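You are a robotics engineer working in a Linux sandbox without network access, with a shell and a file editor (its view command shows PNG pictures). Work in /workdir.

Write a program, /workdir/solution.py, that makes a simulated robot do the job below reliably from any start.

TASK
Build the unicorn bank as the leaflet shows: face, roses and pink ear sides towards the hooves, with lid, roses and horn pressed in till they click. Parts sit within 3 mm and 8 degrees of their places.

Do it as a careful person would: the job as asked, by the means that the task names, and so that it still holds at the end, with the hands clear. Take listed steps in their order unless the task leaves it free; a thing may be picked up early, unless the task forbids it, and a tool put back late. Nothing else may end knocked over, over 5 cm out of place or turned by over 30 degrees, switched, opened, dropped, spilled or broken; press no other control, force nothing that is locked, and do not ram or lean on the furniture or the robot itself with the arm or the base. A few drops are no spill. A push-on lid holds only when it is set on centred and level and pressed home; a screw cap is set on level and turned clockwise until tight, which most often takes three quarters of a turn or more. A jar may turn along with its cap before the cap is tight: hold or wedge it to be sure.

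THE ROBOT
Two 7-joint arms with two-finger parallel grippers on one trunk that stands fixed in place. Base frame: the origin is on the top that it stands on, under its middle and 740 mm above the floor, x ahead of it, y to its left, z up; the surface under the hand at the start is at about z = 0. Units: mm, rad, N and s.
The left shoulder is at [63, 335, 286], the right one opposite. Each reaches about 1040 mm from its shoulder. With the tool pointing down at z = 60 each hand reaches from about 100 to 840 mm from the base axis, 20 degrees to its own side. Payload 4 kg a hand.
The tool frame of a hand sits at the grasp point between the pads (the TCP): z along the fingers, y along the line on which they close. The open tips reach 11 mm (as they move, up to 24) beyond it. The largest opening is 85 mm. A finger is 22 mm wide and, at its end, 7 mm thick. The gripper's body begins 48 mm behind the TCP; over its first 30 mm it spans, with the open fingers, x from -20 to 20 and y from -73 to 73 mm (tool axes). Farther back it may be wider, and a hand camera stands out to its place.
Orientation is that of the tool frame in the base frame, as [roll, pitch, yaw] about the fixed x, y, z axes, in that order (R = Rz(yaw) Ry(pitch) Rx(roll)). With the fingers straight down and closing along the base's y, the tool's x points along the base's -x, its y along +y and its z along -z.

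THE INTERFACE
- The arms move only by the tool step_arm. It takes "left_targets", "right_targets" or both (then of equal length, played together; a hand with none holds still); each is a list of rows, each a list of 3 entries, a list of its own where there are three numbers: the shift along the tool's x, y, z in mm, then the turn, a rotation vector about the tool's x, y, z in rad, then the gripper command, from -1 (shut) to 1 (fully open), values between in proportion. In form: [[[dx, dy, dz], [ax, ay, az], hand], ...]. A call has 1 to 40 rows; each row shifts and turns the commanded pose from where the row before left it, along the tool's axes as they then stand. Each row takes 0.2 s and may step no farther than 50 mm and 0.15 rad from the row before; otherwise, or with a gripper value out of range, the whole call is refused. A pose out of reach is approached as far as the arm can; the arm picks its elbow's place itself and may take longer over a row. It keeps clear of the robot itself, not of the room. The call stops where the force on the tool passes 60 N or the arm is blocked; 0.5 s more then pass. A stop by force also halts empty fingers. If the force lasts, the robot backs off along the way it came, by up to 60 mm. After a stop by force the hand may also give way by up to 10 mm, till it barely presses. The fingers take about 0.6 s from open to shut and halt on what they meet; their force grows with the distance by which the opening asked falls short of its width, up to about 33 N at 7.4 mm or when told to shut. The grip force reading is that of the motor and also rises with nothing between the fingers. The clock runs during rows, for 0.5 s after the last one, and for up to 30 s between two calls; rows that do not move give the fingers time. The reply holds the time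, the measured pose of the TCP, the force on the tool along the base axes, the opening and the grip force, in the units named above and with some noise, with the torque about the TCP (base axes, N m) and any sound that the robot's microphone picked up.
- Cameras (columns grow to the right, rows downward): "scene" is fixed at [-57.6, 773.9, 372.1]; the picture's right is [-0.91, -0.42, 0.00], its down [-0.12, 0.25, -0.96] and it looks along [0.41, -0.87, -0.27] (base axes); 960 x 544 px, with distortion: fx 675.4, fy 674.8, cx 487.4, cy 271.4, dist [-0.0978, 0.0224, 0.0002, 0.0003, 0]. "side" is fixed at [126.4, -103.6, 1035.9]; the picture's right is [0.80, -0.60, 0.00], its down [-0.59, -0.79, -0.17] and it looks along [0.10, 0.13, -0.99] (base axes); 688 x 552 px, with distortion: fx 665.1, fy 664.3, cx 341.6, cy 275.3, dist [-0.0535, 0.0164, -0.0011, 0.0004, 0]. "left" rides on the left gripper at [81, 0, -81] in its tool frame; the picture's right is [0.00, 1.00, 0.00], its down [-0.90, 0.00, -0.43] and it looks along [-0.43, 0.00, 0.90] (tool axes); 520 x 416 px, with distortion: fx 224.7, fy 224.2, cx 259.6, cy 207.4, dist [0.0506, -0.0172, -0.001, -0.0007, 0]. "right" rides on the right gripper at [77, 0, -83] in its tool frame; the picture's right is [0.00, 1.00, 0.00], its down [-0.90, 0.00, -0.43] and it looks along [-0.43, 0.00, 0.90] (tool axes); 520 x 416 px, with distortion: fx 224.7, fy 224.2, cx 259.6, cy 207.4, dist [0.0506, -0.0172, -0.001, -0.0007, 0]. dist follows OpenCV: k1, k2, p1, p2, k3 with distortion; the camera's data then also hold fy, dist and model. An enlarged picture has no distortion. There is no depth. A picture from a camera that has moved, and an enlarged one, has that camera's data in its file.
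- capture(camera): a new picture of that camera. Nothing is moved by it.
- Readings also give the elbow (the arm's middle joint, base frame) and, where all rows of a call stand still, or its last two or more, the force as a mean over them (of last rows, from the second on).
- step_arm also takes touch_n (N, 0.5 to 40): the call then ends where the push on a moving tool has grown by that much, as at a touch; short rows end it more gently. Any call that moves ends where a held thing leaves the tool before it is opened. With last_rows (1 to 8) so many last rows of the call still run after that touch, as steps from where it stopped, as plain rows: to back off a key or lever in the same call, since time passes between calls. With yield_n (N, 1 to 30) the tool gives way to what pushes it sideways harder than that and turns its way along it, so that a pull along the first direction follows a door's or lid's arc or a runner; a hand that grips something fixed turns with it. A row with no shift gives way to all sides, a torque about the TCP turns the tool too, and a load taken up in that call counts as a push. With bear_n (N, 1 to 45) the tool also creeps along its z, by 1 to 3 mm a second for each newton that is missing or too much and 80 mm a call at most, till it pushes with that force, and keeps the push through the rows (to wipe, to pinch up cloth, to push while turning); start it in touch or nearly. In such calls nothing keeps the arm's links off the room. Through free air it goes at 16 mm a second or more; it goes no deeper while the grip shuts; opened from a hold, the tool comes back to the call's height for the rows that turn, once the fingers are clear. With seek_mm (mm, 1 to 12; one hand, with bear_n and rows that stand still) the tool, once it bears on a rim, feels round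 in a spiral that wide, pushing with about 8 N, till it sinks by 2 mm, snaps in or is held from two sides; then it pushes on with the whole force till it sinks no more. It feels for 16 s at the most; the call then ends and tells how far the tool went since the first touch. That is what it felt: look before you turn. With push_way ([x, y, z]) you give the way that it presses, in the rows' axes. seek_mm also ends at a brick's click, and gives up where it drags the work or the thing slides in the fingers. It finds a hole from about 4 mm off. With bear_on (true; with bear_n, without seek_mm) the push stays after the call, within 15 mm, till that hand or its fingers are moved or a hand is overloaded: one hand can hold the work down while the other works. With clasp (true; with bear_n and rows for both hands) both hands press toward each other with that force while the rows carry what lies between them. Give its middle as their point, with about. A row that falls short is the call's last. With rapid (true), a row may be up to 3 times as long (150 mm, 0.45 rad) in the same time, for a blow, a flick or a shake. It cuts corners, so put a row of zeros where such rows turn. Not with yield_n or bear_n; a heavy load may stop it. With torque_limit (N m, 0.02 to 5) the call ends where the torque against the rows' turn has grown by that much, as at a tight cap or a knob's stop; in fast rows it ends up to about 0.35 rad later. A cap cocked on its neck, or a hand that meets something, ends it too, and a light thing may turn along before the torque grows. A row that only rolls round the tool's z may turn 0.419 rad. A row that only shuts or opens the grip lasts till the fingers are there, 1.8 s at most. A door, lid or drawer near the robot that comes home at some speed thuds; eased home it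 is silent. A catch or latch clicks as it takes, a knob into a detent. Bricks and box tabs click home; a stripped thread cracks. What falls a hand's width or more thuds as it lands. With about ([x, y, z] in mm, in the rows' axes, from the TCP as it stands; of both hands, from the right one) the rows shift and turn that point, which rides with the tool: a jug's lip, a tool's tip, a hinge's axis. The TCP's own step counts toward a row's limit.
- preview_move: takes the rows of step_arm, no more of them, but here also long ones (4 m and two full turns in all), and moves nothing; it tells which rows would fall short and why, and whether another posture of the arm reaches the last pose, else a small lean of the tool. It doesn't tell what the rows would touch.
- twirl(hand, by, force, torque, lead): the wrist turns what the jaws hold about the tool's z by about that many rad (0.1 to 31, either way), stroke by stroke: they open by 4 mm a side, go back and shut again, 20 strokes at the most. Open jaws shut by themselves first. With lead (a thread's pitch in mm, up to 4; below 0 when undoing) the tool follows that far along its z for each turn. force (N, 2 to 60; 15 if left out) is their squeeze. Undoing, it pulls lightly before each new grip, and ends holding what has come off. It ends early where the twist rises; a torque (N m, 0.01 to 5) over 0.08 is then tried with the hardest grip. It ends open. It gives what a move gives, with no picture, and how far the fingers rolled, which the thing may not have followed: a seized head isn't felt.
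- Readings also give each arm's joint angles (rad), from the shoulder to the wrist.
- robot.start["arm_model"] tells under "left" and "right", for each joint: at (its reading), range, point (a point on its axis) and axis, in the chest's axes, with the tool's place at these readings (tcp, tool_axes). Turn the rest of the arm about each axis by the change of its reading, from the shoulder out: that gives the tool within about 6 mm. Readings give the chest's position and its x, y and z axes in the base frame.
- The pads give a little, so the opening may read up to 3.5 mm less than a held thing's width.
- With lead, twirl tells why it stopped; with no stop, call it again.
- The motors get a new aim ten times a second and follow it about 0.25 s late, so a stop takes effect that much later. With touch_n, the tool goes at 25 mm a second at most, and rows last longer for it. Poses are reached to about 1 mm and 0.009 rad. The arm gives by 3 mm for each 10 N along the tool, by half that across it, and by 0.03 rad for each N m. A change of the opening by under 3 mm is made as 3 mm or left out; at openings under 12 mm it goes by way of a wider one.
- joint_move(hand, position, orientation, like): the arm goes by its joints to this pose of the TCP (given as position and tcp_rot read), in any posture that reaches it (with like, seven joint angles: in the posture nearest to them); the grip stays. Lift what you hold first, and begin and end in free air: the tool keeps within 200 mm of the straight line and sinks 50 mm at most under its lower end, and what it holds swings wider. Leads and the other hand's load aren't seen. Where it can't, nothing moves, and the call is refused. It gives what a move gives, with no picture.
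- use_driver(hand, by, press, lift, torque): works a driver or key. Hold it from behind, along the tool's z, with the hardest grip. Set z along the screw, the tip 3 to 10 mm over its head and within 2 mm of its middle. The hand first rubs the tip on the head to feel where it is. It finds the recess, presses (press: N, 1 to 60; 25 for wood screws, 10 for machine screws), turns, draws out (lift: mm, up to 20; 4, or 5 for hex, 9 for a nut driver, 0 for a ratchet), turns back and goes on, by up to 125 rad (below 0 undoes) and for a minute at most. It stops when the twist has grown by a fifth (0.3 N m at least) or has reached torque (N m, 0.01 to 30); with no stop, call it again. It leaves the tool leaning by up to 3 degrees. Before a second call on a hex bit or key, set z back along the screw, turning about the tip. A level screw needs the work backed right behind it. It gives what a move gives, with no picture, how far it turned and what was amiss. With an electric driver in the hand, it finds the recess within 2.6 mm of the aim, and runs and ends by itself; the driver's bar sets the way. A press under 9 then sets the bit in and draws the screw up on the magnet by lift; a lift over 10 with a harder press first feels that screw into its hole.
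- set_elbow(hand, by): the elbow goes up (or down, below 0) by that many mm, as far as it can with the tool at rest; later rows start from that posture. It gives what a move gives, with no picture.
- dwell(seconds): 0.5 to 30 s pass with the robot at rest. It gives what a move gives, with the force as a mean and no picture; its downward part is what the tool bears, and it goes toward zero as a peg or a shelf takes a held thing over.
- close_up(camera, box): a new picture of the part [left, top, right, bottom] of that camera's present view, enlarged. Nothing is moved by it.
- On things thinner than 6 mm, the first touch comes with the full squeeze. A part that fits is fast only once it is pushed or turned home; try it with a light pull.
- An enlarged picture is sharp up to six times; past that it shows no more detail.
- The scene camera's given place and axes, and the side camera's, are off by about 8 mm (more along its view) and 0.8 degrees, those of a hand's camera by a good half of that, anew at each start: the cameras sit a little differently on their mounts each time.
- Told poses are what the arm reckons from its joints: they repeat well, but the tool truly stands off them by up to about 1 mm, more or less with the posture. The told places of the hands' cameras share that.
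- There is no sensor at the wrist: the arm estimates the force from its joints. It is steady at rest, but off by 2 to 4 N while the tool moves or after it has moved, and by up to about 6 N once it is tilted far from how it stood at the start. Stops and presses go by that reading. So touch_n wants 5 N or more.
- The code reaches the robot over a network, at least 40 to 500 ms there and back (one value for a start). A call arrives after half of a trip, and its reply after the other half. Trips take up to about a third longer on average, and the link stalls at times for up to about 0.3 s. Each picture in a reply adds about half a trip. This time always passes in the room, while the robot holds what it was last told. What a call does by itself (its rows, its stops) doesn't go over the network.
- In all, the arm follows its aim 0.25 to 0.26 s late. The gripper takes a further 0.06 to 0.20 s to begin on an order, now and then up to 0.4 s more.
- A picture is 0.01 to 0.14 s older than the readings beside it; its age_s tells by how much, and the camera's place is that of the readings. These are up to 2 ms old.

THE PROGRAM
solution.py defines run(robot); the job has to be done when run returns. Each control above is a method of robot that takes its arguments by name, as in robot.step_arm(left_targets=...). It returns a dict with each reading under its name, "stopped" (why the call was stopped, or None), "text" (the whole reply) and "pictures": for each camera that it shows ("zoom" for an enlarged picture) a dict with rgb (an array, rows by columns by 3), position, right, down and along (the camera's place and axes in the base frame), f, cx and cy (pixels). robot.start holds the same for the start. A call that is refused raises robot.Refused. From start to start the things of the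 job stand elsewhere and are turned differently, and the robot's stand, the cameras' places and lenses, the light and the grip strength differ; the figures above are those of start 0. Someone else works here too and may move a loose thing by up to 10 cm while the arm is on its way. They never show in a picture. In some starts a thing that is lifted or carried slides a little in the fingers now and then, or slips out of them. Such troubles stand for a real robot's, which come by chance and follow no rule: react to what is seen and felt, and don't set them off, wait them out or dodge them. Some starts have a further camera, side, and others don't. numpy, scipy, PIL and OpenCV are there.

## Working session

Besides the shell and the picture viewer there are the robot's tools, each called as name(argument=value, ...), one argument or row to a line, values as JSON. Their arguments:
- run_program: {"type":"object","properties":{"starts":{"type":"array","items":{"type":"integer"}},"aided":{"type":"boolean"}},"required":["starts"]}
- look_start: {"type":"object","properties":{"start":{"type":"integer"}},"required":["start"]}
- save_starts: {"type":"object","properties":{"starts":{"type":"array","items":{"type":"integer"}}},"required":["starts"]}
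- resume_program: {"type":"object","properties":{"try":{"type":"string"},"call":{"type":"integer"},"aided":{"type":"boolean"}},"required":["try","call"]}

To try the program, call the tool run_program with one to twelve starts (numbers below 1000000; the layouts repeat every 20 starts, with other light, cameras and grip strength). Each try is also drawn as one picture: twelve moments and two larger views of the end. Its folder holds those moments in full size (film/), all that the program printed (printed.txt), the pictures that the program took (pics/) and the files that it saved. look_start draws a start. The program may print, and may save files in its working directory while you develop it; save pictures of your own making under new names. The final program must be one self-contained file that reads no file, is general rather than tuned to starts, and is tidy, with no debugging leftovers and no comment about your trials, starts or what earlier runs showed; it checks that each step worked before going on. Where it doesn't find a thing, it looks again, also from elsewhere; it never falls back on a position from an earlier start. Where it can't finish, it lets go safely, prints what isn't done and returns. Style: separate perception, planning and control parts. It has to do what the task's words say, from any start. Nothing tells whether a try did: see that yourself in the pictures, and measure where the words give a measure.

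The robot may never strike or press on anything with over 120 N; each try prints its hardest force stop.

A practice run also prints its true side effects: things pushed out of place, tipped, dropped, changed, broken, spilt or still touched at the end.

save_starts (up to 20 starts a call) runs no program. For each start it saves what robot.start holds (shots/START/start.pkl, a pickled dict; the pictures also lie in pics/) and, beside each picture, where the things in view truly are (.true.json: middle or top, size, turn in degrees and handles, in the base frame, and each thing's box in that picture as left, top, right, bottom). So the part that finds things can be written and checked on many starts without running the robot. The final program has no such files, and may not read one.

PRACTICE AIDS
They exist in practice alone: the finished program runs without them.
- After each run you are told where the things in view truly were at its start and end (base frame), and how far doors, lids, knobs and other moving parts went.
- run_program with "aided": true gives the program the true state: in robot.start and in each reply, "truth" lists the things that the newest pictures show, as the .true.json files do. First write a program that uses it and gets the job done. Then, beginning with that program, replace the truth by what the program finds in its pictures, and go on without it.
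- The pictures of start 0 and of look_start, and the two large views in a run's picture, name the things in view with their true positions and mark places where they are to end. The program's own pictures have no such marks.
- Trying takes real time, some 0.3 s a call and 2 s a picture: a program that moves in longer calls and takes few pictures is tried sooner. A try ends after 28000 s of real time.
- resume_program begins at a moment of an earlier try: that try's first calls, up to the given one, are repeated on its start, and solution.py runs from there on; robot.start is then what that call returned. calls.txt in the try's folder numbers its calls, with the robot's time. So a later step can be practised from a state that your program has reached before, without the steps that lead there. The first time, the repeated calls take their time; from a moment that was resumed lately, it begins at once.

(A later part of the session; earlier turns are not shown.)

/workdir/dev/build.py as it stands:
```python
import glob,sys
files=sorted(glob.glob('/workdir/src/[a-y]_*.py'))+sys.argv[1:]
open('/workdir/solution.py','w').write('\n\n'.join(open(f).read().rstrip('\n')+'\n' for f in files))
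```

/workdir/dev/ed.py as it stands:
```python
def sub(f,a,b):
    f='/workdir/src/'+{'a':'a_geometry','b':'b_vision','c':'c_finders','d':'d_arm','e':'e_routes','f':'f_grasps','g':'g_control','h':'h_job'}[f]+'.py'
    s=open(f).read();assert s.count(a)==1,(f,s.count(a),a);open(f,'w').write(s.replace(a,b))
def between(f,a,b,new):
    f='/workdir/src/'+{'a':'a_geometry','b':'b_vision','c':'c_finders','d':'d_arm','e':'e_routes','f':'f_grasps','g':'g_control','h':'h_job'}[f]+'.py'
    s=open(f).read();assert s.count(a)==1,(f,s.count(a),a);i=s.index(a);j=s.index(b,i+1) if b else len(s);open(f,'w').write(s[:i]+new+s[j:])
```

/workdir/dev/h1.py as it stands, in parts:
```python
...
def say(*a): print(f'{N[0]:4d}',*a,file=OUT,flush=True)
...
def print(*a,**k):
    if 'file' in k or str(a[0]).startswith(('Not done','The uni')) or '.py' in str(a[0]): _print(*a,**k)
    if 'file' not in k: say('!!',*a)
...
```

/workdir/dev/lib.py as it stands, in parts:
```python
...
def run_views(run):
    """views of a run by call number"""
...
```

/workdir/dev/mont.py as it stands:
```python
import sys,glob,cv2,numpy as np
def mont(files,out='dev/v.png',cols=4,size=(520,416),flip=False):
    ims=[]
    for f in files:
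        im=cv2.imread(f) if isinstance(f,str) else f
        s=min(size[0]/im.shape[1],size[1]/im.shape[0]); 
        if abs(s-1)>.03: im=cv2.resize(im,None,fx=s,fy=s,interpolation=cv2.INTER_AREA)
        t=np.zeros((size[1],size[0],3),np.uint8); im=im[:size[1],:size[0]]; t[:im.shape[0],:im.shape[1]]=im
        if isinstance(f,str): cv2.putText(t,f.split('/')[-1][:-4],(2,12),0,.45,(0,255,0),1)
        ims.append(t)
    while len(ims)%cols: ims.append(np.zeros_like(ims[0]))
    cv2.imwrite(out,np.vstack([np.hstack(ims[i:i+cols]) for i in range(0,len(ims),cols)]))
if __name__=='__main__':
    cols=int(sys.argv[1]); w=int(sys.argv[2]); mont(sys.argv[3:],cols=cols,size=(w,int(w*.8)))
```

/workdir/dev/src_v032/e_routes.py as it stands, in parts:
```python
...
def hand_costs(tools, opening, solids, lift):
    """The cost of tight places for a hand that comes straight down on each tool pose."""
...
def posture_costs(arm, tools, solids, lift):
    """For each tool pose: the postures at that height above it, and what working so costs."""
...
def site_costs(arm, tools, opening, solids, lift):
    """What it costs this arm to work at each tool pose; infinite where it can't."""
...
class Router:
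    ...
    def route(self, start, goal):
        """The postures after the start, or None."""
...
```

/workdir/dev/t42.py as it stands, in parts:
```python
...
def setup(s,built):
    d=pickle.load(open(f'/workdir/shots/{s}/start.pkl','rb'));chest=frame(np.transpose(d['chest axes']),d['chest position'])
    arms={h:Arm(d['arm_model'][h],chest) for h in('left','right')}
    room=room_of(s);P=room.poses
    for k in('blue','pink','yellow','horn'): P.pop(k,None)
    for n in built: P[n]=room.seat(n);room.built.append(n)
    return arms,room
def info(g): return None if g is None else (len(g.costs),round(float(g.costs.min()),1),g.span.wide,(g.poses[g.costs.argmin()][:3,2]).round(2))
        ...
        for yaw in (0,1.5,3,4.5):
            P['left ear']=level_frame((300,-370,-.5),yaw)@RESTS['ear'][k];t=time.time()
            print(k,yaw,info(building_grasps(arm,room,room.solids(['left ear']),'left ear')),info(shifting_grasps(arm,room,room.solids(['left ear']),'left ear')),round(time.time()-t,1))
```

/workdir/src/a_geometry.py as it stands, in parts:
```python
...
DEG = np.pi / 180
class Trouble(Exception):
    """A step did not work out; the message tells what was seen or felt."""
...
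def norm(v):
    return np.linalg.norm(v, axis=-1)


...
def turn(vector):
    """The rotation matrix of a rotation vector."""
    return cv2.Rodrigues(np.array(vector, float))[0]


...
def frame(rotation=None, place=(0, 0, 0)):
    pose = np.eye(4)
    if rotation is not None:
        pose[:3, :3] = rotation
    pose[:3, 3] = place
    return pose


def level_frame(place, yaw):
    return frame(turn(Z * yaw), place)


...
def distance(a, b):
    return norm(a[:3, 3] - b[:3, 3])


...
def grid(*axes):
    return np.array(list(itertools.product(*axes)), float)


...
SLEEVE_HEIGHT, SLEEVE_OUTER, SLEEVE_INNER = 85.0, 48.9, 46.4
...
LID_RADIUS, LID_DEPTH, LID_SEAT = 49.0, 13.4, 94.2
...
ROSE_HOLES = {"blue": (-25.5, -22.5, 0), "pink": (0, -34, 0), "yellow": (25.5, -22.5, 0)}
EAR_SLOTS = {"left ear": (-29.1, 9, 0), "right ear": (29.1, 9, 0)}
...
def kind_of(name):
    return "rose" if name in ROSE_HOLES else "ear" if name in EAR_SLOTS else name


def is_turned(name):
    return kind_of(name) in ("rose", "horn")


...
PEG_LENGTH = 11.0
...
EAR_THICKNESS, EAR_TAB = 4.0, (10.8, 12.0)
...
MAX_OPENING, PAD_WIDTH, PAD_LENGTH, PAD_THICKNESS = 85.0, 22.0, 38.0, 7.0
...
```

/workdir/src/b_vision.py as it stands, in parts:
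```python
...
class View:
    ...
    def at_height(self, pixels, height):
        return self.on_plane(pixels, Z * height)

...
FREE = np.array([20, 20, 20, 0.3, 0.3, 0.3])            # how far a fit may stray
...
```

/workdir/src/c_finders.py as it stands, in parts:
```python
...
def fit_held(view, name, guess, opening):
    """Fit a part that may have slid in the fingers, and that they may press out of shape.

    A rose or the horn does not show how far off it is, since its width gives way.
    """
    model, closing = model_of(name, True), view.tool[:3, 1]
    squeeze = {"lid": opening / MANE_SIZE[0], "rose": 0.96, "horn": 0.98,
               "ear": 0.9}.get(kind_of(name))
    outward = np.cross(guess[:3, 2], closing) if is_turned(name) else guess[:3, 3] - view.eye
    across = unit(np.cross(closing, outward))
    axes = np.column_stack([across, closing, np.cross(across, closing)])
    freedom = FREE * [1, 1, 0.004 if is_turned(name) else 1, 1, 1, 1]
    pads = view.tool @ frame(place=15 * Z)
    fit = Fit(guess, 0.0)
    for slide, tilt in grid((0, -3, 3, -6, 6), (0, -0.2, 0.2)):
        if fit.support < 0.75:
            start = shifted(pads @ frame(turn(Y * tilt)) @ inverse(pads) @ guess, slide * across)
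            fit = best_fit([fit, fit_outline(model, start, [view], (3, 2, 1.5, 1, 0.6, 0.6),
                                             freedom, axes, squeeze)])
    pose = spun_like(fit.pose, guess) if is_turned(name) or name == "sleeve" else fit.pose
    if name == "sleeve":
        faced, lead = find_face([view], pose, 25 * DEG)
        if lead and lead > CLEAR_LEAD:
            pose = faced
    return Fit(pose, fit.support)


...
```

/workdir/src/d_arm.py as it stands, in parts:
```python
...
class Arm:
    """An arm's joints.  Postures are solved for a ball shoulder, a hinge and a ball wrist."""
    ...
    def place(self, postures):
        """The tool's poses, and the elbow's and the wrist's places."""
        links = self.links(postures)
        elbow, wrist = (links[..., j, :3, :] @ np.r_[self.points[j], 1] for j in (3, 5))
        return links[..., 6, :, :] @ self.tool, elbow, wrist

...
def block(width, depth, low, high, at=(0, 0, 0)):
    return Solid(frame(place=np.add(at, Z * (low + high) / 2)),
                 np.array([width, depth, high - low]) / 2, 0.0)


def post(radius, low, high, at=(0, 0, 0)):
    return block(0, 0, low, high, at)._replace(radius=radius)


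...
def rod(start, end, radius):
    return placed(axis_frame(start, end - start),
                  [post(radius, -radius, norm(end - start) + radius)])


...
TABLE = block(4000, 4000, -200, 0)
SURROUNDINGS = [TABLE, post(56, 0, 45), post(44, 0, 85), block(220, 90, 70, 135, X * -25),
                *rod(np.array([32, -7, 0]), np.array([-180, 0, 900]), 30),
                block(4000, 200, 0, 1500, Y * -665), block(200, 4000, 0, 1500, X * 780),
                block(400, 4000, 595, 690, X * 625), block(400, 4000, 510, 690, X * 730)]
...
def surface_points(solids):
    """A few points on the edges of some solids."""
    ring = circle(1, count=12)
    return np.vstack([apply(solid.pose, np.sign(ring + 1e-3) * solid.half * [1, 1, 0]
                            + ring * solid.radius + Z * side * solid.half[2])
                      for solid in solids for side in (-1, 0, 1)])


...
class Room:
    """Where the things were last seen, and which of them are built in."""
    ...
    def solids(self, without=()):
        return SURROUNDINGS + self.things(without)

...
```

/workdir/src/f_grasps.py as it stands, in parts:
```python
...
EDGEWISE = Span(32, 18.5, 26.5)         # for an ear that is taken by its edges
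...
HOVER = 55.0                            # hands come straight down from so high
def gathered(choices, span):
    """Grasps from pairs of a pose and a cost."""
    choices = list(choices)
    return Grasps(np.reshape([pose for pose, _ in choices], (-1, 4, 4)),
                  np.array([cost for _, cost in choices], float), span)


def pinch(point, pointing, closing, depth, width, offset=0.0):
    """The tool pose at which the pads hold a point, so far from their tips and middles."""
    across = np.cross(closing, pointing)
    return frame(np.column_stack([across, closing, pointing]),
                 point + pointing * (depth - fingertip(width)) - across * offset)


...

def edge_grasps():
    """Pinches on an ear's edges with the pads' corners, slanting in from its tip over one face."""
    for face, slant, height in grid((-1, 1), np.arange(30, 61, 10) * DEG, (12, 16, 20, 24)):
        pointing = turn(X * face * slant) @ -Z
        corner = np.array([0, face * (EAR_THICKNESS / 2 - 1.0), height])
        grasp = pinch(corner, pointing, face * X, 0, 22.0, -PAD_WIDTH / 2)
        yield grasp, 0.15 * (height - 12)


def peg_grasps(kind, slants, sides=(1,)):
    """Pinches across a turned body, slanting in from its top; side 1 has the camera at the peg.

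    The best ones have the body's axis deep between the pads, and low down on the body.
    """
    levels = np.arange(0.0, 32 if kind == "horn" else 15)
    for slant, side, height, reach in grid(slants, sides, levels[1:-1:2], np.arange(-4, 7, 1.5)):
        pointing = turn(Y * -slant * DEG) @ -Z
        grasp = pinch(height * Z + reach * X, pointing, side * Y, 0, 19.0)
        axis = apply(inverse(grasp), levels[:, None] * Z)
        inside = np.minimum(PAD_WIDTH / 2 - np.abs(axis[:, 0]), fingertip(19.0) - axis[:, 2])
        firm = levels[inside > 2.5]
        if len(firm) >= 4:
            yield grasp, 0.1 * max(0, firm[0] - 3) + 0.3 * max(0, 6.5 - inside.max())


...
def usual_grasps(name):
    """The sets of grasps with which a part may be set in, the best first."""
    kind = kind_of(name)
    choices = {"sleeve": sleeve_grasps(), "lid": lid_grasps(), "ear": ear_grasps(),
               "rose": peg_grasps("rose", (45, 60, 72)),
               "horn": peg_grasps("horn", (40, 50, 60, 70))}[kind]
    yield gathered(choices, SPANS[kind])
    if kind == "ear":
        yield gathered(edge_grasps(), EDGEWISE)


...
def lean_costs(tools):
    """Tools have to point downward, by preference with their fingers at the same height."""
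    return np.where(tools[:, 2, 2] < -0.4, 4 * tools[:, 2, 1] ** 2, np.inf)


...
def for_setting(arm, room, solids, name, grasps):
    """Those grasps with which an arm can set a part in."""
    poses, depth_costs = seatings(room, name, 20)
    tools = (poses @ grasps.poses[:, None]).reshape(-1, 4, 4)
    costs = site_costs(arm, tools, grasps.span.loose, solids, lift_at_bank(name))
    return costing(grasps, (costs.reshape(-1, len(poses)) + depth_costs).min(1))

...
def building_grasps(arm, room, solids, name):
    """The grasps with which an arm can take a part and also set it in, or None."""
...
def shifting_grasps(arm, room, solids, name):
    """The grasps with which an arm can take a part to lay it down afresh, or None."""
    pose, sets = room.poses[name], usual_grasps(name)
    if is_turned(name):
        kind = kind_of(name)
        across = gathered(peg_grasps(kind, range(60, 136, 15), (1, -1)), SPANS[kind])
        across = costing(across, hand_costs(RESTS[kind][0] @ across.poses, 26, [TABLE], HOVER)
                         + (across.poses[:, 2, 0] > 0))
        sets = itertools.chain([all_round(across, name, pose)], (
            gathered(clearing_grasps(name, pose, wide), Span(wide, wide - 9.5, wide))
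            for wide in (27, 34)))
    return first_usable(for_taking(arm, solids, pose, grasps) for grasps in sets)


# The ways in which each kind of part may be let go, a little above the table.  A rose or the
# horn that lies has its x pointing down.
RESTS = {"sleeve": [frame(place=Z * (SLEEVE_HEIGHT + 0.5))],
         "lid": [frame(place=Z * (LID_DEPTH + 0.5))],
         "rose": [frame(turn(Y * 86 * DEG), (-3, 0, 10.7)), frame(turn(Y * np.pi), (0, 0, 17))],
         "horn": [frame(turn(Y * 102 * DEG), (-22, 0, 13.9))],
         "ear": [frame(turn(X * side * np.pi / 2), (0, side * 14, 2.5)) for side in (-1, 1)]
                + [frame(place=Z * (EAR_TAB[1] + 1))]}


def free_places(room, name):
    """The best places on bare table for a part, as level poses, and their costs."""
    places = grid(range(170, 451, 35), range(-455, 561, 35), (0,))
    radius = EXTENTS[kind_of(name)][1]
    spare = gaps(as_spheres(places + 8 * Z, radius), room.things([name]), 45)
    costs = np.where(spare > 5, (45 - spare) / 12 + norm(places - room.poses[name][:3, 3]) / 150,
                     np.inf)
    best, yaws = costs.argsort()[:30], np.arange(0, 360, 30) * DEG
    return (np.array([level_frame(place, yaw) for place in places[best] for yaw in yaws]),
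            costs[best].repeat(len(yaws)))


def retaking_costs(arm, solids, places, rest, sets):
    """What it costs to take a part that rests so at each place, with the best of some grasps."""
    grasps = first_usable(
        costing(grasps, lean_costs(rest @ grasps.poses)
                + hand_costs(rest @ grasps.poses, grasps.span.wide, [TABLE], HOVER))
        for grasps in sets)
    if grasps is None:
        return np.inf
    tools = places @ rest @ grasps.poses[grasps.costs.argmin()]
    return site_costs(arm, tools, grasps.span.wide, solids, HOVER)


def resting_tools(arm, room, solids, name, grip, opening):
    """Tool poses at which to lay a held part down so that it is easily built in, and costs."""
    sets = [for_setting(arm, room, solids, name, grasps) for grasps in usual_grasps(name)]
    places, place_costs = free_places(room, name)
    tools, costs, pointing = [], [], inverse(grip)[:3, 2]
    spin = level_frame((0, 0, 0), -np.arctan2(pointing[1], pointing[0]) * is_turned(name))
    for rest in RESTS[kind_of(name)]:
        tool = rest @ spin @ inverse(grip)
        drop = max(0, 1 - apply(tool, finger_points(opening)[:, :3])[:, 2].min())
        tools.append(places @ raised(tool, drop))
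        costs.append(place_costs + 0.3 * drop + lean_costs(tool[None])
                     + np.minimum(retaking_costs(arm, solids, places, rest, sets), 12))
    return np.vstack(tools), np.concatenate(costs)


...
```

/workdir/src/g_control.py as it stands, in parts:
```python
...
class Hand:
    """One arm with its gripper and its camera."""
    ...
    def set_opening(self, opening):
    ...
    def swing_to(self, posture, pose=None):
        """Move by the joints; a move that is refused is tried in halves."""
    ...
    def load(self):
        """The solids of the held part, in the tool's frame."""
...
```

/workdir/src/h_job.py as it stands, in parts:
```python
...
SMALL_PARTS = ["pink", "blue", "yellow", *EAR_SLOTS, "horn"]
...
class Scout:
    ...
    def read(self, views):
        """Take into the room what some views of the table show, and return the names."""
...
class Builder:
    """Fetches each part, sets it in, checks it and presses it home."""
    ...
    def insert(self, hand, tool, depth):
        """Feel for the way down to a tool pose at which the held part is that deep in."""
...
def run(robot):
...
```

```bash
cd /workdir && python3 - <<'EOF'
import sys;sys.path.insert(0,'dev')
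from ed import *
sub('f','grasp = pinch(corner, pointing, face * X, 0,','grasp = pinch(corner, pointing, -face * X, 0,')
sub('c','''    freedom = FREE * [1, 1, 0.004 if is_turned(name) else 1, 1, 1, 1]
''','''    freedom = FREE * [1, 1, 1 if name in ("sleeve", "lid") else 0.004, 1, 1, 1]
''')
sub('c','''    A rose or the horn does not show how far off it is, since its width gives way.
''','''    A small part does not show how far off it is, since its width gives way.
''')
EOF
cd dev && python3 - <<'EOF' 2>&1 | cut -c1-200
from t42 import *
for s in (17,6):
    arms,room=setup(s,('sleeve','lid','blue','pink','yellow'));P=room.poses;arm=arms['right']
    for name in EAR_SLOTS:
        g=for_setting(arm,room,room.solids([name]),name,gathered(edge_grasps(),EDGEWISE))
        print(s,name,sorted({int(round(np.degrees(np.arcsin(p[1,2])))) for p in g.poses}),len(g.costs))
    for k in (0,1):
        for yaw in (0,1.5,3,4.5):
            P['left ear']=level_frame((300,-370,-.5),yaw)@RESTS['ear'][k];t=time.time()
            print(k,yaw,info(building_grasps(arm,room,room.solids(['left ear']),'left ear')),info(shifting_grasps(arm,room,room.solids(['left ear']),'left ear')),round(time.time()-t,1))
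EOF
```

```text
17 left ear [-40, 30, 40, 50, 60] 16
17 right ear [-40, 30, 40, 50, 60] 16
0 0 (15, 3.9, 32, array([ 0.  ,  0.5 , -0.87])) (16, 2.1, 32, array([ 0.  ,  0.5 , -0.87])) 0.2
0 1.5 None None 0.2
0 3 None None 0.2
0 4.5 (15, 4.2, 32, array([ 0.  ,  0.5 , -0.87])) (16, 2.3, 32, array([ 0.  ,  0.77, -0.64])) 0.2
1 0 None None 0.2
1 1.5 (1, 9.1, 32, array([ 0.  , -0.64, -0.77])) (16, 2.2, 32, array([ 0.  , -0.87, -0.5 ])) 0.2
1 3 (1, 8.8, 32, array([ 0.  , -0.64, -0.77])) (16, 2.0, 32, array([ 0.  , -0.5 , -0.87])) 0.2
1 4.5 None None 0.2
6 left ear [-40, -30, 30, 40] 11
6 right ear [-40, -30, 30, 40] 11
0 0 (4, 5.3, 32, array([ 0.  ,  0.64, -0.77])) (12, 2.3, 32, array([ 0.  ,  0.64, -0.77])) 0.2
0 1.5 None None 0.2
0 3 None None 0.2
0 4.5 (8, 4.3, 32, array([ 0.  ,  0.5 , -0.87])) (16, 2.3, 32, array([ 0.  ,  0.77, -0.64])) 0.2
1 0 None None 0.2
1 1.5 (3, 6.9, 32, array([ 0.  , -0.5 , -0.87])) (16, 2.2, 32, array([ 0.  , -0.87, -0.5 ])) 0.2
1 3 (1, 7.8, 32, array([ 0.  , -0.64, -0.77])) (12, 2.1, 32, array([ 0.  , -0.64, -0.77])) 0.2
1 4.5 None None 0.2
```

```bash
cd /workdir && python3 - <<'EOF'
import sys;sys.path.insert(0,'dev')
from ed import *
between('f','def edge_grasps():','def peg_grasps','''def edge_grasps(slants, sides=(1,)):
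    """Pinches on an ear's edges with the pads' corners, slanting in from its tip over one face.

    Side 1 has the camera at the tab.
    """
    for face, slant, side, height in grid((-1, 1), slants, sides, (12, 16, 20, 24)):
        pointing = turn(X * face * slant * DEG) @ -Z
        corner = np.array([0, face * (EAR_THICKNESS / 2 - 1.0), height])
        grasp = pinch(corner, pointing, -side * face * X, 0, 22.0, -side * PAD_WIDTH / 2)
        yield grasp, 0.15 * abs(height - (24 if slant == 90 else 12)) + 0.02 * slant


''')
sub('f','gathered(edge_grasps(), EDGEWISE)','gathered(edge_grasps((30, 40, 50, 60)), EDGEWISE)')
sub('f','''            for wide in (27, 34)))
''','''            for wide in (27, 34)))
    elif name in EAR_SLOTS:
        sets = [*sets, gathered(edge_grasps((75, 90), (1, -1)), EDGEWISE)]
''')
sub('f','''# horn that lies has its x pointing down.
''','''# horn that lies has its x pointing down.  An ear that can't be laid flat is tipped on its back.
''')
sub('f','''+ [frame(place=Z * (EAR_TAB[1] + 1))]}''','''+ [frame(turn(X * -20 * DEG), (0, -15, EAR_TAB[1] + 0.5))]}''')
sub('f','''    return site_costs(arm, tools, grasps.span.wide, solids, HOVER)


def resting''','''    return grasps.costs.min() + site_costs(arm, tools, grasps.span.wide, solids, HOVER)


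def resting''')
sub('f','solids, places, rest, sets), 12))','solids, places, rest, sets), 15))')
EOF
cd dev && python3 - <<'EOF' 2>&1 | cut -c1-200
from t42 import *
def rest(arm,room,name,g):
    t=time.time();T,c=resting_tools(arm,room,room.solids([name]),name,inverse(g.poses[g.costs.argmin()]),g.span.loose)
    c=c+site_costs(arm,T,g.span.loose,room.solids([name]),HOVER);i=c.argmin();p=T[i]@inverse(g.poses[g.costs.argmin()])
    return f'rest {i//360} {p[:3,3].round()} z-axis {p[:3,2].round(1)} cost {c[i]:.1f} {time.time()-t:.1f}s'
for s in (17,6):
    arms,room=setup(s,('sleeve','lid','blue','pink','yellow'));P=room.poses;arm=arms['right']
    for k in (0,1):
        for yaw in (0,1.5,3):
            P['left ear']=level_frame((300,-370,-.5),yaw)@RESTS['ear'][k];g=shifting_grasps(arm,room,room.solids(['left ear']),'left ear')
            print(k,yaw,info(g),g and rest(arm,room,'left ear',g))
    g=building_grasps(arm,room,room.solids(['right ear']),'right ear');print('face',info(g),rest(arm,room,'right ear',g))
# states of failed runs
for run,name,side in(('032_start21','pink','right'),('032_start30','blue','left'),('032_start30','pink','right'),('032_start30','yellow','right'),('032_start31','yellow','right'),('032_start26','lid','left')):
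    S=pickle.load(open(f'/workdir/runs/{run}/states.pkl','rb'));d=pickle.load(open(f'/workdir/runs/{run}/start.pkl','rb'));chest=frame(np.transpose(d['chest axes']),d['chest position'])
    st=[x for l,x in S if l=='advance' and name in x['poses'] and name not in x['built']]
    st=st[-1] if run[-2:]!='31' else st[-3]
    room=Room();room.poses=st['poses'];room.built=st['built'];print(run,name,room.poses[name][:3,3].round(),room.poses[name][:3,2].round(1))
    for h in('left','right'):
        arm=Arm(d['arm_model'][h],chest);t=time.time();b=building_grasps(arm,room,room.solids([name]),name);g=shifting_grasps(arm,room,room.solids([name]),name)
        print('  ',h,info(b),info(g),round(time.time()-t,1),g and rest(arm,room,name,g))
EOF
```

```text
0 0 (16, 2.7, 32, array([ 0.  ,  0.5 , -0.87])) rest 2 [ 380. -400.   12.] z-axis [0.  0.3 0.9] cost 5.8 0.9s
0 1.5 None None
0 3 None None
1 0 (8, 5.2, 32, array([ 0.  , -0.97, -0.26])) rest 1 [ 333. -357.    2.] z-axis [0.9 0.5 0. ] cost 13.0 0.8s
1 1.5 (16, 2.9, 32, array([ 0.  , -0.5 , -0.87])) rest 1 [ 268. -397.    2.] z-axis [0.5 0.9 0. ] cost 12.7 0.9s
1 3 (16, 2.6, 32, array([ 0.  , -0.5 , -0.87])) rest 1 [ 303. -397.    2.] z-axis [0.5 0.9 0. ] cost 12.6 0.7s
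face (10, 2.6, 18, array([ 0.,  0., -1.])) rest 2 [ 450. -295.   12.] z-axis [0.  0.3 0.9] cost 6.5 1.3s
0 0 (12, 3.1, 32, array([ 0.  ,  0.64, -0.77])) rest 2 [ 415. -335.   12.] z-axis [-0.  -0.3  0.9] cost 5.8 0.7s
0 1.5 None None
0 3 None None
1 0 (8, 5.2, 32, array([ 0.  , -0.97, -0.26])) rest 1 [ 380. -364.    2.] z-axis [0. 1. 0.] cost 10.5 0.7s
1 1.5 (16, 2.9, 32, array([ 0.  , -0.5 , -0.87])) rest 1 [ 380. -364.    2.] z-axis [0. 1. 0.] cost 10.3 0.4s
1 3 (12, 2.9, 32, array([ 0.  , -0.64, -0.77])) rest 1 [ 303. -397.    2.] z-axis [ 0.5  0.9 -0. ] cost 10.3 0.4s
face (5, 3.5, 18, array([ 0.26,  0.  , -0.97])) rest 2 [ 402. -358.   12.] z-axis [0.3 0.2 0.9] cost 6.9 0.7s
032_start21 pink [ 247. -295.   18.] [ 0.2 -1.   0.1]
   left None (4, 4.1, 27, array([-0.05, -0.96,  0.27])) 3.2 rest 0 [ 167. -105.   11.] z-axis [1.  0.  0.1] cost 10.0 2.7s
   right None (123, 3.2, 34, array([-0.42, -0.81,  0.41])) 4.2 rest 0 [168.  38.  15.] z-axis [ 0.5 -0.9  0.1] cost 14.8 3.2s
032_start30 blue [185. -88.  11.] [0. 0. 1.]
   left (118, 3.1, 30, array([ 0.47,  0.53, -0.71])) (49, 4.6, 30, array([ 0.7 ,  0.51, -0.5 ])) 1.9 rest 0 [ 208. -245.   11.] z-axis [-1.   0.   0.1] cost 6.4 1.6s
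   right (44, 3.5, 30, array([-0.57,  0.42, -0.71])) (41, 4.8, 30, array([-0.85,  0.18, -0.5 ])) 1.6 rest 0 [ 307. -246.   11.] z-axis [0.9 0.5 0.1] cost 7.9 1.1s
032_start30 pink [333. 121.  11.] [0. 0. 1.]
   left None (63, 1.5, 27, array([-0.33,  0.09, -0.94])) 3.4 rest 0 [377. 140.  13.] z-axis [1.  0.  0.1] cost inf 3.1s
   right None (62, 1.4, 27, array([-0.33,  0.09, -0.94])) 2.7 rest 0 [377. 140.  13.] z-axis [1.  0.  0.1] cost inf 1.9s
032_start30 yellow [ 63. -41.   9.] [-0.2  1.   0.1]
   left None None 4.2 None
   right None None 4.2 None
032_start31 yellow [ 437. -165.   11.] [0. 0. 1.]
   left (97, 3.6, 30, array([ 0.65,  0.29, -0.71])) (148, 3.2, 30, array([ 0.87,  0.  , -0.5 ])) 4.3 rest 0 [ 453. -316.   11.] z-axis [-0.9  0.5  0.1] cost 7.2 3.9s
   right (66, 3.6, 30, array([ 0.57, -0.42, -0.71])) (48, 4.2, 30, array([ 0.79, -0.35, -0.5 ])) 4.6 rest 0 [ 450. -312.   11.] z-axis [-0.  -1.   0.1] cost 8.1 4.0s
032_start26 lid [207. 251.  22.] [-0.  0.  1.]
   left (4, 4.2, 24, array([ 0.  ,  0.5 , -0.87])) (5, 2.8, 24, array([ 0.  ,  0.5 , -0.87])) 0.0 rest 0 [415. 420.  14.] z-axis [-0.  0.  1.] cost 5.9 0.2s
   right (10, 2.4, 24, array([ 0.  ,  0.26, -0.97])) (11, 1.3, 24, array([ 0.  ,  0.26, -0.97])) 0.0 rest 0 [170. 420.  14.] z-axis [ 0. -0.  1.] cost 17.8 0.1s
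```

```bash
cd /workdir && python3 - <<'EOF'
import sys;sys.path.insert(0,'dev')
from lib import *
V=run_views('runs/032_start30');t=open('runs/032_start30/trace.txt').read().split('\n')
ns=[int(l.split()[0]) for l in t if ' fit yellow' in l][-2:]
ims=[]
def wire(v,im,solids):
    for s in solids:
        P=surface_points([s]).reshape(3,-1,3)
        for ring in (P[0],P[2]): cv2.polylines(im,[np.rint(v.project(ring)).astype(np.int32)],True,(0,255,0),1)
    return im
for n in ns: ims.append(cv2.resize(wire(V[n],cv2.imread(V[n].file),SURROUNDINGS[1:4]),(520,416)))
d=pickle.load(open('runs/032_start30/start.pkl','rb'))
import glob
p=pickle.load(open('shots/0/start.pkl','rb'))['pictures']['side'];im=p['rgb'][...,::-1].copy()
R=np.column_stack([p[k] for k in('right','down','along')])
class S:
    def project(s,P): l=(P-np.array(p['position']))@R;return l[:,:2]/l[:,2:]*p['f']+[p['cx'],p['cy']]
im=wire(S(),im,SURROUNDINGS[1:4]);c=S().project(np.array([[0,0,60.]]))[0].astype(int)
ims.append(cv2.resize(im[c[1]-100:c[1]+100,c[0]-125:c[0]+125],(520,416),interpolation=cv2.INTER_CUBIC))
cv2.imwrite('dev/v.png',np.hstack(ims))
EOF
cd dev && python3 - <<'EOF'
from t42 import *
arms,room=setup(17,('sleeve','lid','blue','pink','yellow'));P=room.poses;arm=arms['right']
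pose=level_frame((300,-370,-.5),1.5)@RESTS['ear'][0];g=gathered(edge_grasps((75,90),(1,-1)),EDGEWISE);T=pose@g.poses;so=room.solids(['left ear'])
k=np.isfinite(lean_costs(T));print(k.sum(),hand_costs(T[k],32,so,55).round(1),posture_costs(arm,T[k],so,55)[1].min(1).round(1),P['rack'][:3,3])
EOF
```

```text
16 [1.1 1.1 1.1 1.1 1.1 1.1 1.1 1.1 1.1 1.1 1.1 1.1 1.1 1.1 1.1 1.1] [inf inf inf inf inf inf inf inf inf inf inf inf inf inf inf inf] [ 314. -100.    0.]
```

View /workdir/dev/v.png

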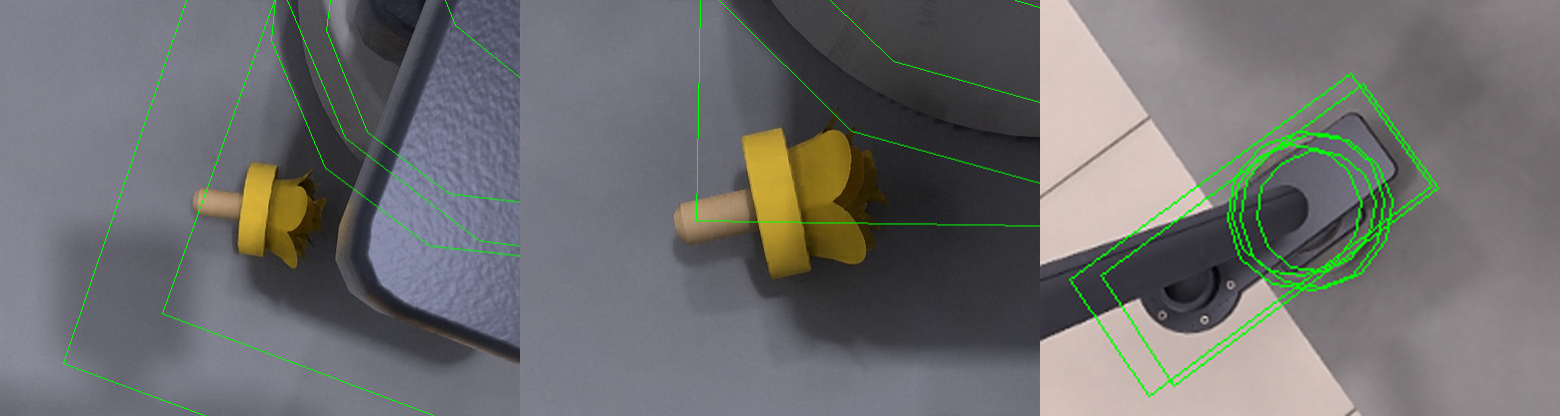

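```bash
cd /workdir && python3 - <<'EOF'
import sys;sys.path.insert(0,'dev')
from lib import *
V=run_views('runs/032_start30');t=open('runs/032_start30/trace.txt').read().split('\n')
ns=[int(l.split()[0]) for l in t if ' fit yellow' in l][-2:]
a,b=V[ns[0]],V[ns[1]]
s=lambda v,u:np.array(u)*v.size/[520,416]
print('base',[round(float(norm(b.at_height(s(b,u),0)[:2])),1) for u in((200,35),(300,95),(400,125),(500,137))])
for z in (70,80,90): print(z,[a.at_height(s(a,u),z)[:2].round() for u in((410,30),(338,250),(350,305),(500,362))])
p=pickle.load(open('shots/0/start.pkl','rb'))['pictures']
def ray(p,u):
    R=np.column_stack([p[k] for k in('right','down','along')]);x=cv2.undistortPoints(np.array([[u]],float),np.array([[p['f'],0,p['cx']],[0,p['fy'],p['cy']],[0,0,1]]),np.array(p['dist']))[0,0];return np.array(p['position']),R@[*x,1]
for u in ((665,338),(665,348),(800,340),(815,352),(790,325),(670,385),(750,395),(700,350)):
    o,d=ray(p['scene'],u);print(u,(o+d*(20-o[1])/d[1]).round())
EOF
```

```text
base [58.2, 54.1, 50.9, 49.3]
70 [array([ 36., -26.]), array([ 67., -24.]), array([ 74., -20.]), array([74.,  4.])]
80 [array([ 39., -27.]), array([ 68., -25.]), array([ 74., -21.]), array([74.,  1.])]
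90 [array([ 42., -27.]), array([ 68., -26.]), array([ 74., -22.]), array([74., -2.])]
(665, 338) [66. 20. 84.]
(665, 348) [65. 20. 71.]
(800, 340) [-80.  20. 105.]
(815, 352) [-97.  20.  94.]
(790, 325) [-68.  20. 120.]
(670, 385) [56. 20. 26.]
(750, 395) [-35.  20.  30.]
(700, 350) [25. 20. 76.]
```

```bash
cd /workdir && python3 - <<'EOF'
import sys;sys.path.insert(0,'dev')
from ed import *
sub('d','''SURROUNDINGS = [TABLE, post(56, 0, 45), post(44, 0, 85), block(220, 90, 70, 135, X * -25),
                *rod(np.array([32, -7, 0]), np.array([-180, 0, 900]), 30),
''','''SURROUNDINGS = [TABLE, post(52, 0, 75), block(160, 60, 65, 100), block(120, 80, 70, 135, X * -80),
                *rod(np.array([10, -6, 95]), np.array([-180, 0, 900]), 30),
''')
between('f','RESTS = {"sleeve"','def free_places','''RESTS = {
    "sleeve": [frame(place=Z * (SLEEVE_HEIGHT + 0.5))],
    "lid": [frame(place=Z * (LID_DEPTH + 0.5))],
    "rose": [frame(turn(Y * 86 * DEG), (-3, 0, 10.7)), frame(turn(Y * np.pi), 17 * Z),
             frame(place=Z * (PEG_LENGTH + 0.5))],
    "horn": [frame(turn(Y * 102 * DEG), (-22, 0, 13.9))],
    "ear": [frame(turn(X * -90 * DEG), (0, -14, 2.5)), frame(turn(X * 90 * DEG), (0, 14, 2.5)),
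            frame(turn(X * -20 * DEG), (0, -15, EAR_TAB[1] + 0.5))],
}


''')
sub('f','''# The ways in which each kind of part may be let go, a little above the table.  A rose or the
# horn that lies has its x pointing down.  An ear that can't be laid flat is tipped on its back.
''','''# The ways in which each kind of part may be let go a little above the table, the best first.
# A rose or the horn that lies has its x pointing down.  An ear may be tipped on its back.
''')
sub('f','''    for rest in RESTS[kind_of(name)]:
''','''    for rank, rest in enumerate(RESTS[kind_of(name)]):
''')
sub('f','place_costs + 0.3 * drop +','place_costs + 2 * rank + 0.3 * drop +')
EOF
cat > dev/t43.py <<'EOF'
from t42 import *
def rest(arm,room,name,g):
    t=time.time();T,c=resting_tools(arm,room,room.solids([name]),name,inverse(g.poses[g.costs.argmin()]),g.span.loose)
    c=c+site_costs(arm,T,g.span.loose,room.solids([name]),HOVER);i=c.argmin();p=T[i]@inverse(g.poses[g.costs.argmin()])
    return f'rest {i//360} {p[:3,3].round()} z-axis {p[:3,2].round(1)} cost {c[i]:.1f} {time.time()-t:.1f}s'
def at(run,name,n):
    S=pickle.load(open(f'/workdir/runs/{run}/states.pkl','rb'));d=pickle.load(open(f'/workdir/runs/{run}/start.pkl','rb'));chest=frame(np.transpose(d['chest axes']),d['chest position'])
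    st=[x for l,x in S if x['n']<=n and name in x['poses'] and name not in x['built'] and abs(x['poses'][name][2,2]-1)>1e-9][-1]
    room=Room();room.poses=st['poses'];room.built=st['built'];print(run,name,st['n'],room.poses[name][:3,3].round(),room.poses[name][:3,2].round(1))
    for h in('left','right'):
        arm=Arm(d['arm_model'][h],chest);t=time.time();b=building_grasps(arm,room,room.solids([name]),name);g=shifting_grasps(arm,room,room.solids([name]),name)
        print('  ',h,info(b),info(g),round(time.time()-t,1),g and rest(arm,room,name,g))
if __name__=='__main__':
    for a in sys.argv[1:]: r,name,n=a.split(':');at(r,name,int(n))
EOF
grep "no grasp" runs/032_start3[01]/trace.txt | cut -c1-70; cd dev; python3 t43.py 032_start30:yellow:9999 032_start30:pink:9999 032_start31:yellow:300 | cut -c1-200
```

```text
runs/032_start30/trace.txt:  79 !! lid: the left hand has no grasp for
runs/032_start30/trace.txt: 202 !! pink rose: the left hand has no gra
runs/032_start30/trace.txt: 211 !! pink rose: the right hand has no gr
runs/032_start30/trace.txt: 221 !! pink rose: the left hand has no gra
runs/032_start30/trace.txt: 231 !! pink rose: the right hand has no gr
runs/032_start30/trace.txt: 240 !! pink rose: the left hand has no gra
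runs/032_start30/trace.txt: 251 !! pink rose: the right hand has no gr
runs/032_start30/trace.txt: 314 !! yellow rose: the right hand has no 
runs/032_start30/trace.txt: 323 !! yellow rose: the left hand has no g
runs/032_start30/trace.txt: 331 !! yellow rose: the right hand has no 
runs/032_start30/trace.txt: 340 !! yellow rose: the left hand has no g
runs/032_start30/trace.txt: 348 !! yellow rose: the right hand has no 
runs/032_start30/trace.txt: 357 !! yellow rose: the left hand has no g
runs/032_start30/trace.txt: 365 !! yellow rose: the right hand has no 
runs/032_start31/trace.txt: 268 !! yellow rose: the right hand has no 
runs/032_start31/trace.txt: 280 !! yellow rose: the left hand has no g
runs/032_start31/trace.txt: 291 !! yellow rose: the right hand has no 
runs/032_start31/trace.txt: 304 !! yellow rose: the left hand has no g
runs/032_start31/trace.txt: 315 !! yellow rose: the right hand has no 
runs/032_start31/trace.txt: 328 !! yellow rose: the left hand has no g
runs/032_start31/trace.txt: 339 !! yellow rose: the right hand has no 
runs/032_start31/trace.txt: 352 !! yellow rose: the left hand has no g
032_start30 yellow 686 [ 63. -41.   9.] [-0.2  1.   0.1]
   left None (1, 3.9, 27, array([0.15, 0.95, 0.27])) 5.2 rest 0 [ 167. -245.   11.] z-axis [1.  0.  0.1] cost 6.8 4.8s
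   right None None 5.6 None
032_start30 pink 294 [333. 124.  17.] [-0.2  0.  -1. ]
   left None (29, 2.3, 27, array([0.15, 0.01, 0.99])) 6.1 rest 1 [380. 140.  17.] z-axis [ 0. -0. -1.] cost 19.7 6.5s
   right None (29, 2.3, 27, array([0.15, 0.01, 0.99])) 3.8 rest 1 [380. 140.  17.] z-axis [ 0. -0. -1.] cost 19.6 3.8s
032_start31 yellow 291 [ 443. -165.   14.] [ 0.  0. -1.]
   left None (29, 3.3, 27, array([-0.32, -0.09,  0.94])) 4.9 rest 1 [ 415. -350.   17.] z-axis [ 0.  0. -1.] cost 19.6 4.4s
   right None (21, 3.5, 27, array([0.01, 0.  , 1.  ])) 4.4 rest 1 [ 450. -350.   17.] z-axis [ 0. -0. -1.] cost 19.8 4.1s
```

```bash
cd /workdir && cat > dev/x13.py <<'EOF'
DROP=['sleeve','lid','left ear','right ear']
RNG=[None]
_fol=Hand.follow
def follow(self,route,goal):
    if self.held in DROP:
        DROP.remove(self.held)
        RNG[0]=RNG[0] or np.random.default_rng(int(abs(self.pose[0,3])*1000))
        a=self.posture;far=distance(self.arm.place(route[0])[0],self.pose);f=min(1,RNG[0].uniform(10,130)/max(far,1))
        self.swing_to(a+(route[0]-a)*f);say('DROP',self.held,(self.pose@self.grip)[:3,3].round())
        o=self.asked;self.set_opening(self.opening+14);self.rest(3);self.set_opening(o)
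        raise Trouble('dropped')
    return _fol(self,route,goal)
Hand.follow=follow
EOF
cat > dev/x14.py <<'EOF'
for n in ROSE_HOLES: SMALL_PARTS.remove(n)
_build=Builder.build
def build(self):
    self.done|=set(ROSE_HOLES);_build(self)
Builder.build=build
EOF
python3 dev/build.py dev/h1.py dev/x13.py dev/x14.py
```

```text
(no output)
```

run_program(
  starts=[41,42,43,44],
  aided=true,
)

```text
start 41: the program ran to its end; ended at 2074 s after 809 calls; force stops 0; side effects: none; picture: runs/034_start41/film.png
truly, at the start (base frame, mm): bank cup middle [320.0, -22.0, 45.0], turned -87.0 degrees; face sleeve middle [432.0, 310.0, 47.0], turned 62.0 degrees; foam ear middle [365.0, -200.0, 35.0], turned -90.0 degrees; foam ear middle [365.0, -255.0, 35.0], turned -90.0 degrees; maned bank lid middle [216.0, 209.0, 27.0], turned 157.0 degrees; peg rose middle [181.0, -289.0, 10.0], turned -20.0 degrees; peg rose middle [247.0, -298.0, 19.0], turned 14.0 degrees; peg rose middle [270.0, -136.0, 10.0], turned 5.0 degrees; peg horn middle [217.0, -248.0, 14.0], turned 178.0 degrees; leaflet middle [580.0, -84.0, 133.0], turned -100.0 degrees; bank first parts board middle [326.0, 194.0, 5.0], turned -86.0 degrees; bank second parts board middle [325.0, -255.0, 11.0], turned -90.0 degrees
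truly, at the end (base frame, mm): bank cup middle [323.0, -23.0, 45.0], turned -86.0 degrees; face sleeve middle [331.0, -22.0, 47.0], turned -86.0 degrees; foam ear middle [374.0, -138.0, 12.0], turned 90.0 degrees; foam ear middle [377.0, -193.0, 35.0], turned -88.0 degrees; maned bank lid middle [331.0, -22.0, 99.0], turned -86.0 degrees; peg rose middle [181.0, -289.0, 10.0], turned -20.0 degrees; peg rose middle [246.0, -298.0, 19.0], turned 14.0 degrees; peg rose middle [270.0, -136.0, 10.0], turned 5.0 degrees; peg horn middle [327.0, -22.0, 117.0], turned 170.0 degrees; bank second parts board middle [324.0, -255.0, 11.0], turned -90.0 degrees
Not done: left ear, right ear.

start 42: the program ran to its end; ended at 2474 s after 848 calls; force stops 0; side effects: none; picture: runs/034_start42/film.png
truly, at the start (base frame, mm): bank cup middle [275.0, 100.0, 45.0], turned -90.0 degrees; face sleeve middle [339.0, 427.0, 50.0], turned -177.0 degrees; foam ear middle [315.0, -50.0, 35.0], turned -90.0 degrees; foam ear middle [315.0, -105.0, 35.0], turned -90.0 degrees; maned bank lid middle [176.0, 253.0, 26.0], turned 105.0 degrees; peg rose middle [364.0, -194.0, 19.0], turned -74.0 degrees; peg rose middle [139.0, -20.0, 10.0], turned -142.0 degrees; peg rose middle [356.0, -242.0, 10.0], turned 10.0 degrees; peg horn middle [342.0, 10.0, 12.0], turned 50.0 degrees; leaflet middle [506.0, 79.0, 133.0], turned -88.0 degrees; bank second parts board middle [275.0, -105.0, 11.0], turned -90.0 degrees; bank first parts board middle [285.0, 328.0, 5.0], turned -88.0 degrees
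truly, at the end (base frame, mm): bank cup middle [276.0, 100.0, 45.0], turned -90.0 degrees; face sleeve middle [284.0, 100.0, 47.0], turned -91.0 degrees; foam ear middle [305.0, 12.0, 7.0], turned -172.0 degrees; foam ear middle [321.0, -78.0, 28.0], turned 87.0 degrees; maned bank lid middle [284.0, 100.0, 99.0], turned -90.0 degrees; peg rose middle [364.0, -194.0, 19.0], turned -74.0 degrees; peg rose middle [139.0, -20.0, 10.0], turned -142.0 degrees; peg rose middle [356.0, -242.0, 10.0], turned 10.0 degrees; peg horn middle [280.0, 100.0, 117.0], turned -159.0 degrees
Not done: left ear, right ear.

start 43: the program ran to its end; ended at 2310 s after 837 calls; force stops 0; side effects: none; picture: runs/034_start43/film.png
truly, at the start (base frame, mm): bank cup middle [334.0, 164.0, 45.0], turned -103.0 degrees; face sleeve middle [409.0, 302.0, 49.0], turned 168.0 degrees; foam ear middle [367.0, 5.0, 35.0], turned -92.0 degrees; foam ear middle [365.0, -50.0, 35.0], turned -92.0 degrees; maned bank lid middle [413.0, 462.0, 28.0], turned 43.0 degrees; peg rose middle [229.0, -69.0, 19.0], turned 6.0 degrees; peg rose middle [449.0, 200.0, 10.0], turned 58.0 degrees; peg rose middle [260.0, -130.0, 19.0], turned 68.0 degrees; peg horn middle [421.0, -53.0, 17.0], turned -87.0 degrees; bank second parts board middle [325.0, -48.0, 11.0], turned -92.0 degrees; bank first parts board middle [330.0, 390.0, 5.0], turned -95.0 degrees; leaflet middle [618.0, 178.0, 133.0], turned -89.0 degrees
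truly, at the end (base frame, mm): bank cup middle [337.0, 162.0, 45.0], turned -102.0 degrees; face sleeve middle [345.0, 161.0, 47.0], turned -102.0 degrees; foam ear middle [368.0, 83.0, 12.0], turned 50.0 degrees; foam ear middle [339.0, -36.0, 16.0], turned -92.0 degrees; maned bank lid middle [345.0, 160.0, 99.0], turned -102.0 degrees; peg rose middle [230.0, -69.0, 19.0], turned 6.0 degrees; peg rose middle [449.0, 200.0, 10.0], turned 58.0 degrees; peg rose middle [261.0, -129.0, 19.0], turned 68.0 degrees; peg horn middle [341.0, 161.0, 117.0], turned -155.0 degrees; bank first parts board middle [330.0, 390.0, 5.0], turned -95.0 degrees
Not done: left ear, right ear.

start 44: the program ran to its end; ended at 2618 s after 908 calls; force stops 0; side effects: none; picture: runs/034_start44/film.png
truly, at the start (base frame, mm): bank cup middle [290.0, 7.0, 45.0], turned -81.0 degrees; face sleeve middle [377.0, 382.0, 47.0], turned 118.0 degrees; foam ear middle [332.0, -163.0, 35.0], turned -93.0 degrees; foam ear middle [329.0, -218.0, 35.0], turned -93.0 degrees; maned bank lid middle [259.0, 157.0, 28.0], turned 71.0 degrees; peg rose middle [451.0, -172.0, 10.0], turned 94.0 degrees; peg rose middle [402.0, 138.0, 14.0], turned -1.0 degrees; peg rose middle [408.0, -135.0, 10.0], turned 169.0 degrees; peg horn middle [255.0, -329.0, 12.0], turned -45.0 degrees; leaflet middle [599.0, -34.0, 133.0], turned -96.0 degrees; bank second parts board middle [289.0, -216.0, 11.0], turned -93.0 degrees; bank first parts board middle [328.0, 240.0, 5.0], turned -67.0 degrees
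truly, at the end (base frame, mm): bank cup middle [290.0, 6.0, 45.0], turned -81.0 degrees; face sleeve middle [299.0, 7.0, 47.0], turned -81.0 degrees; foam ear middle [344.0, -68.0, 12.0], turned 85.0 degrees; foam ear middle [461.0, -391.0, 2.0], turned -171.0 degrees; maned bank lid middle [298.0, 7.0, 99.0], turned -81.0 degrees; peg rose middle [451.0, -172.0, 10.0], turned 94.0 degrees; peg rose middle [402.0, 138.0, 14.0], turned -1.0 degrees; peg rose middle [408.0, -135.0, 10.0], turned 169.0 degrees; peg horn middle [294.0, 7.0, 117.0], turned -160.0 degrees
Not done: left ear, right ear.
```

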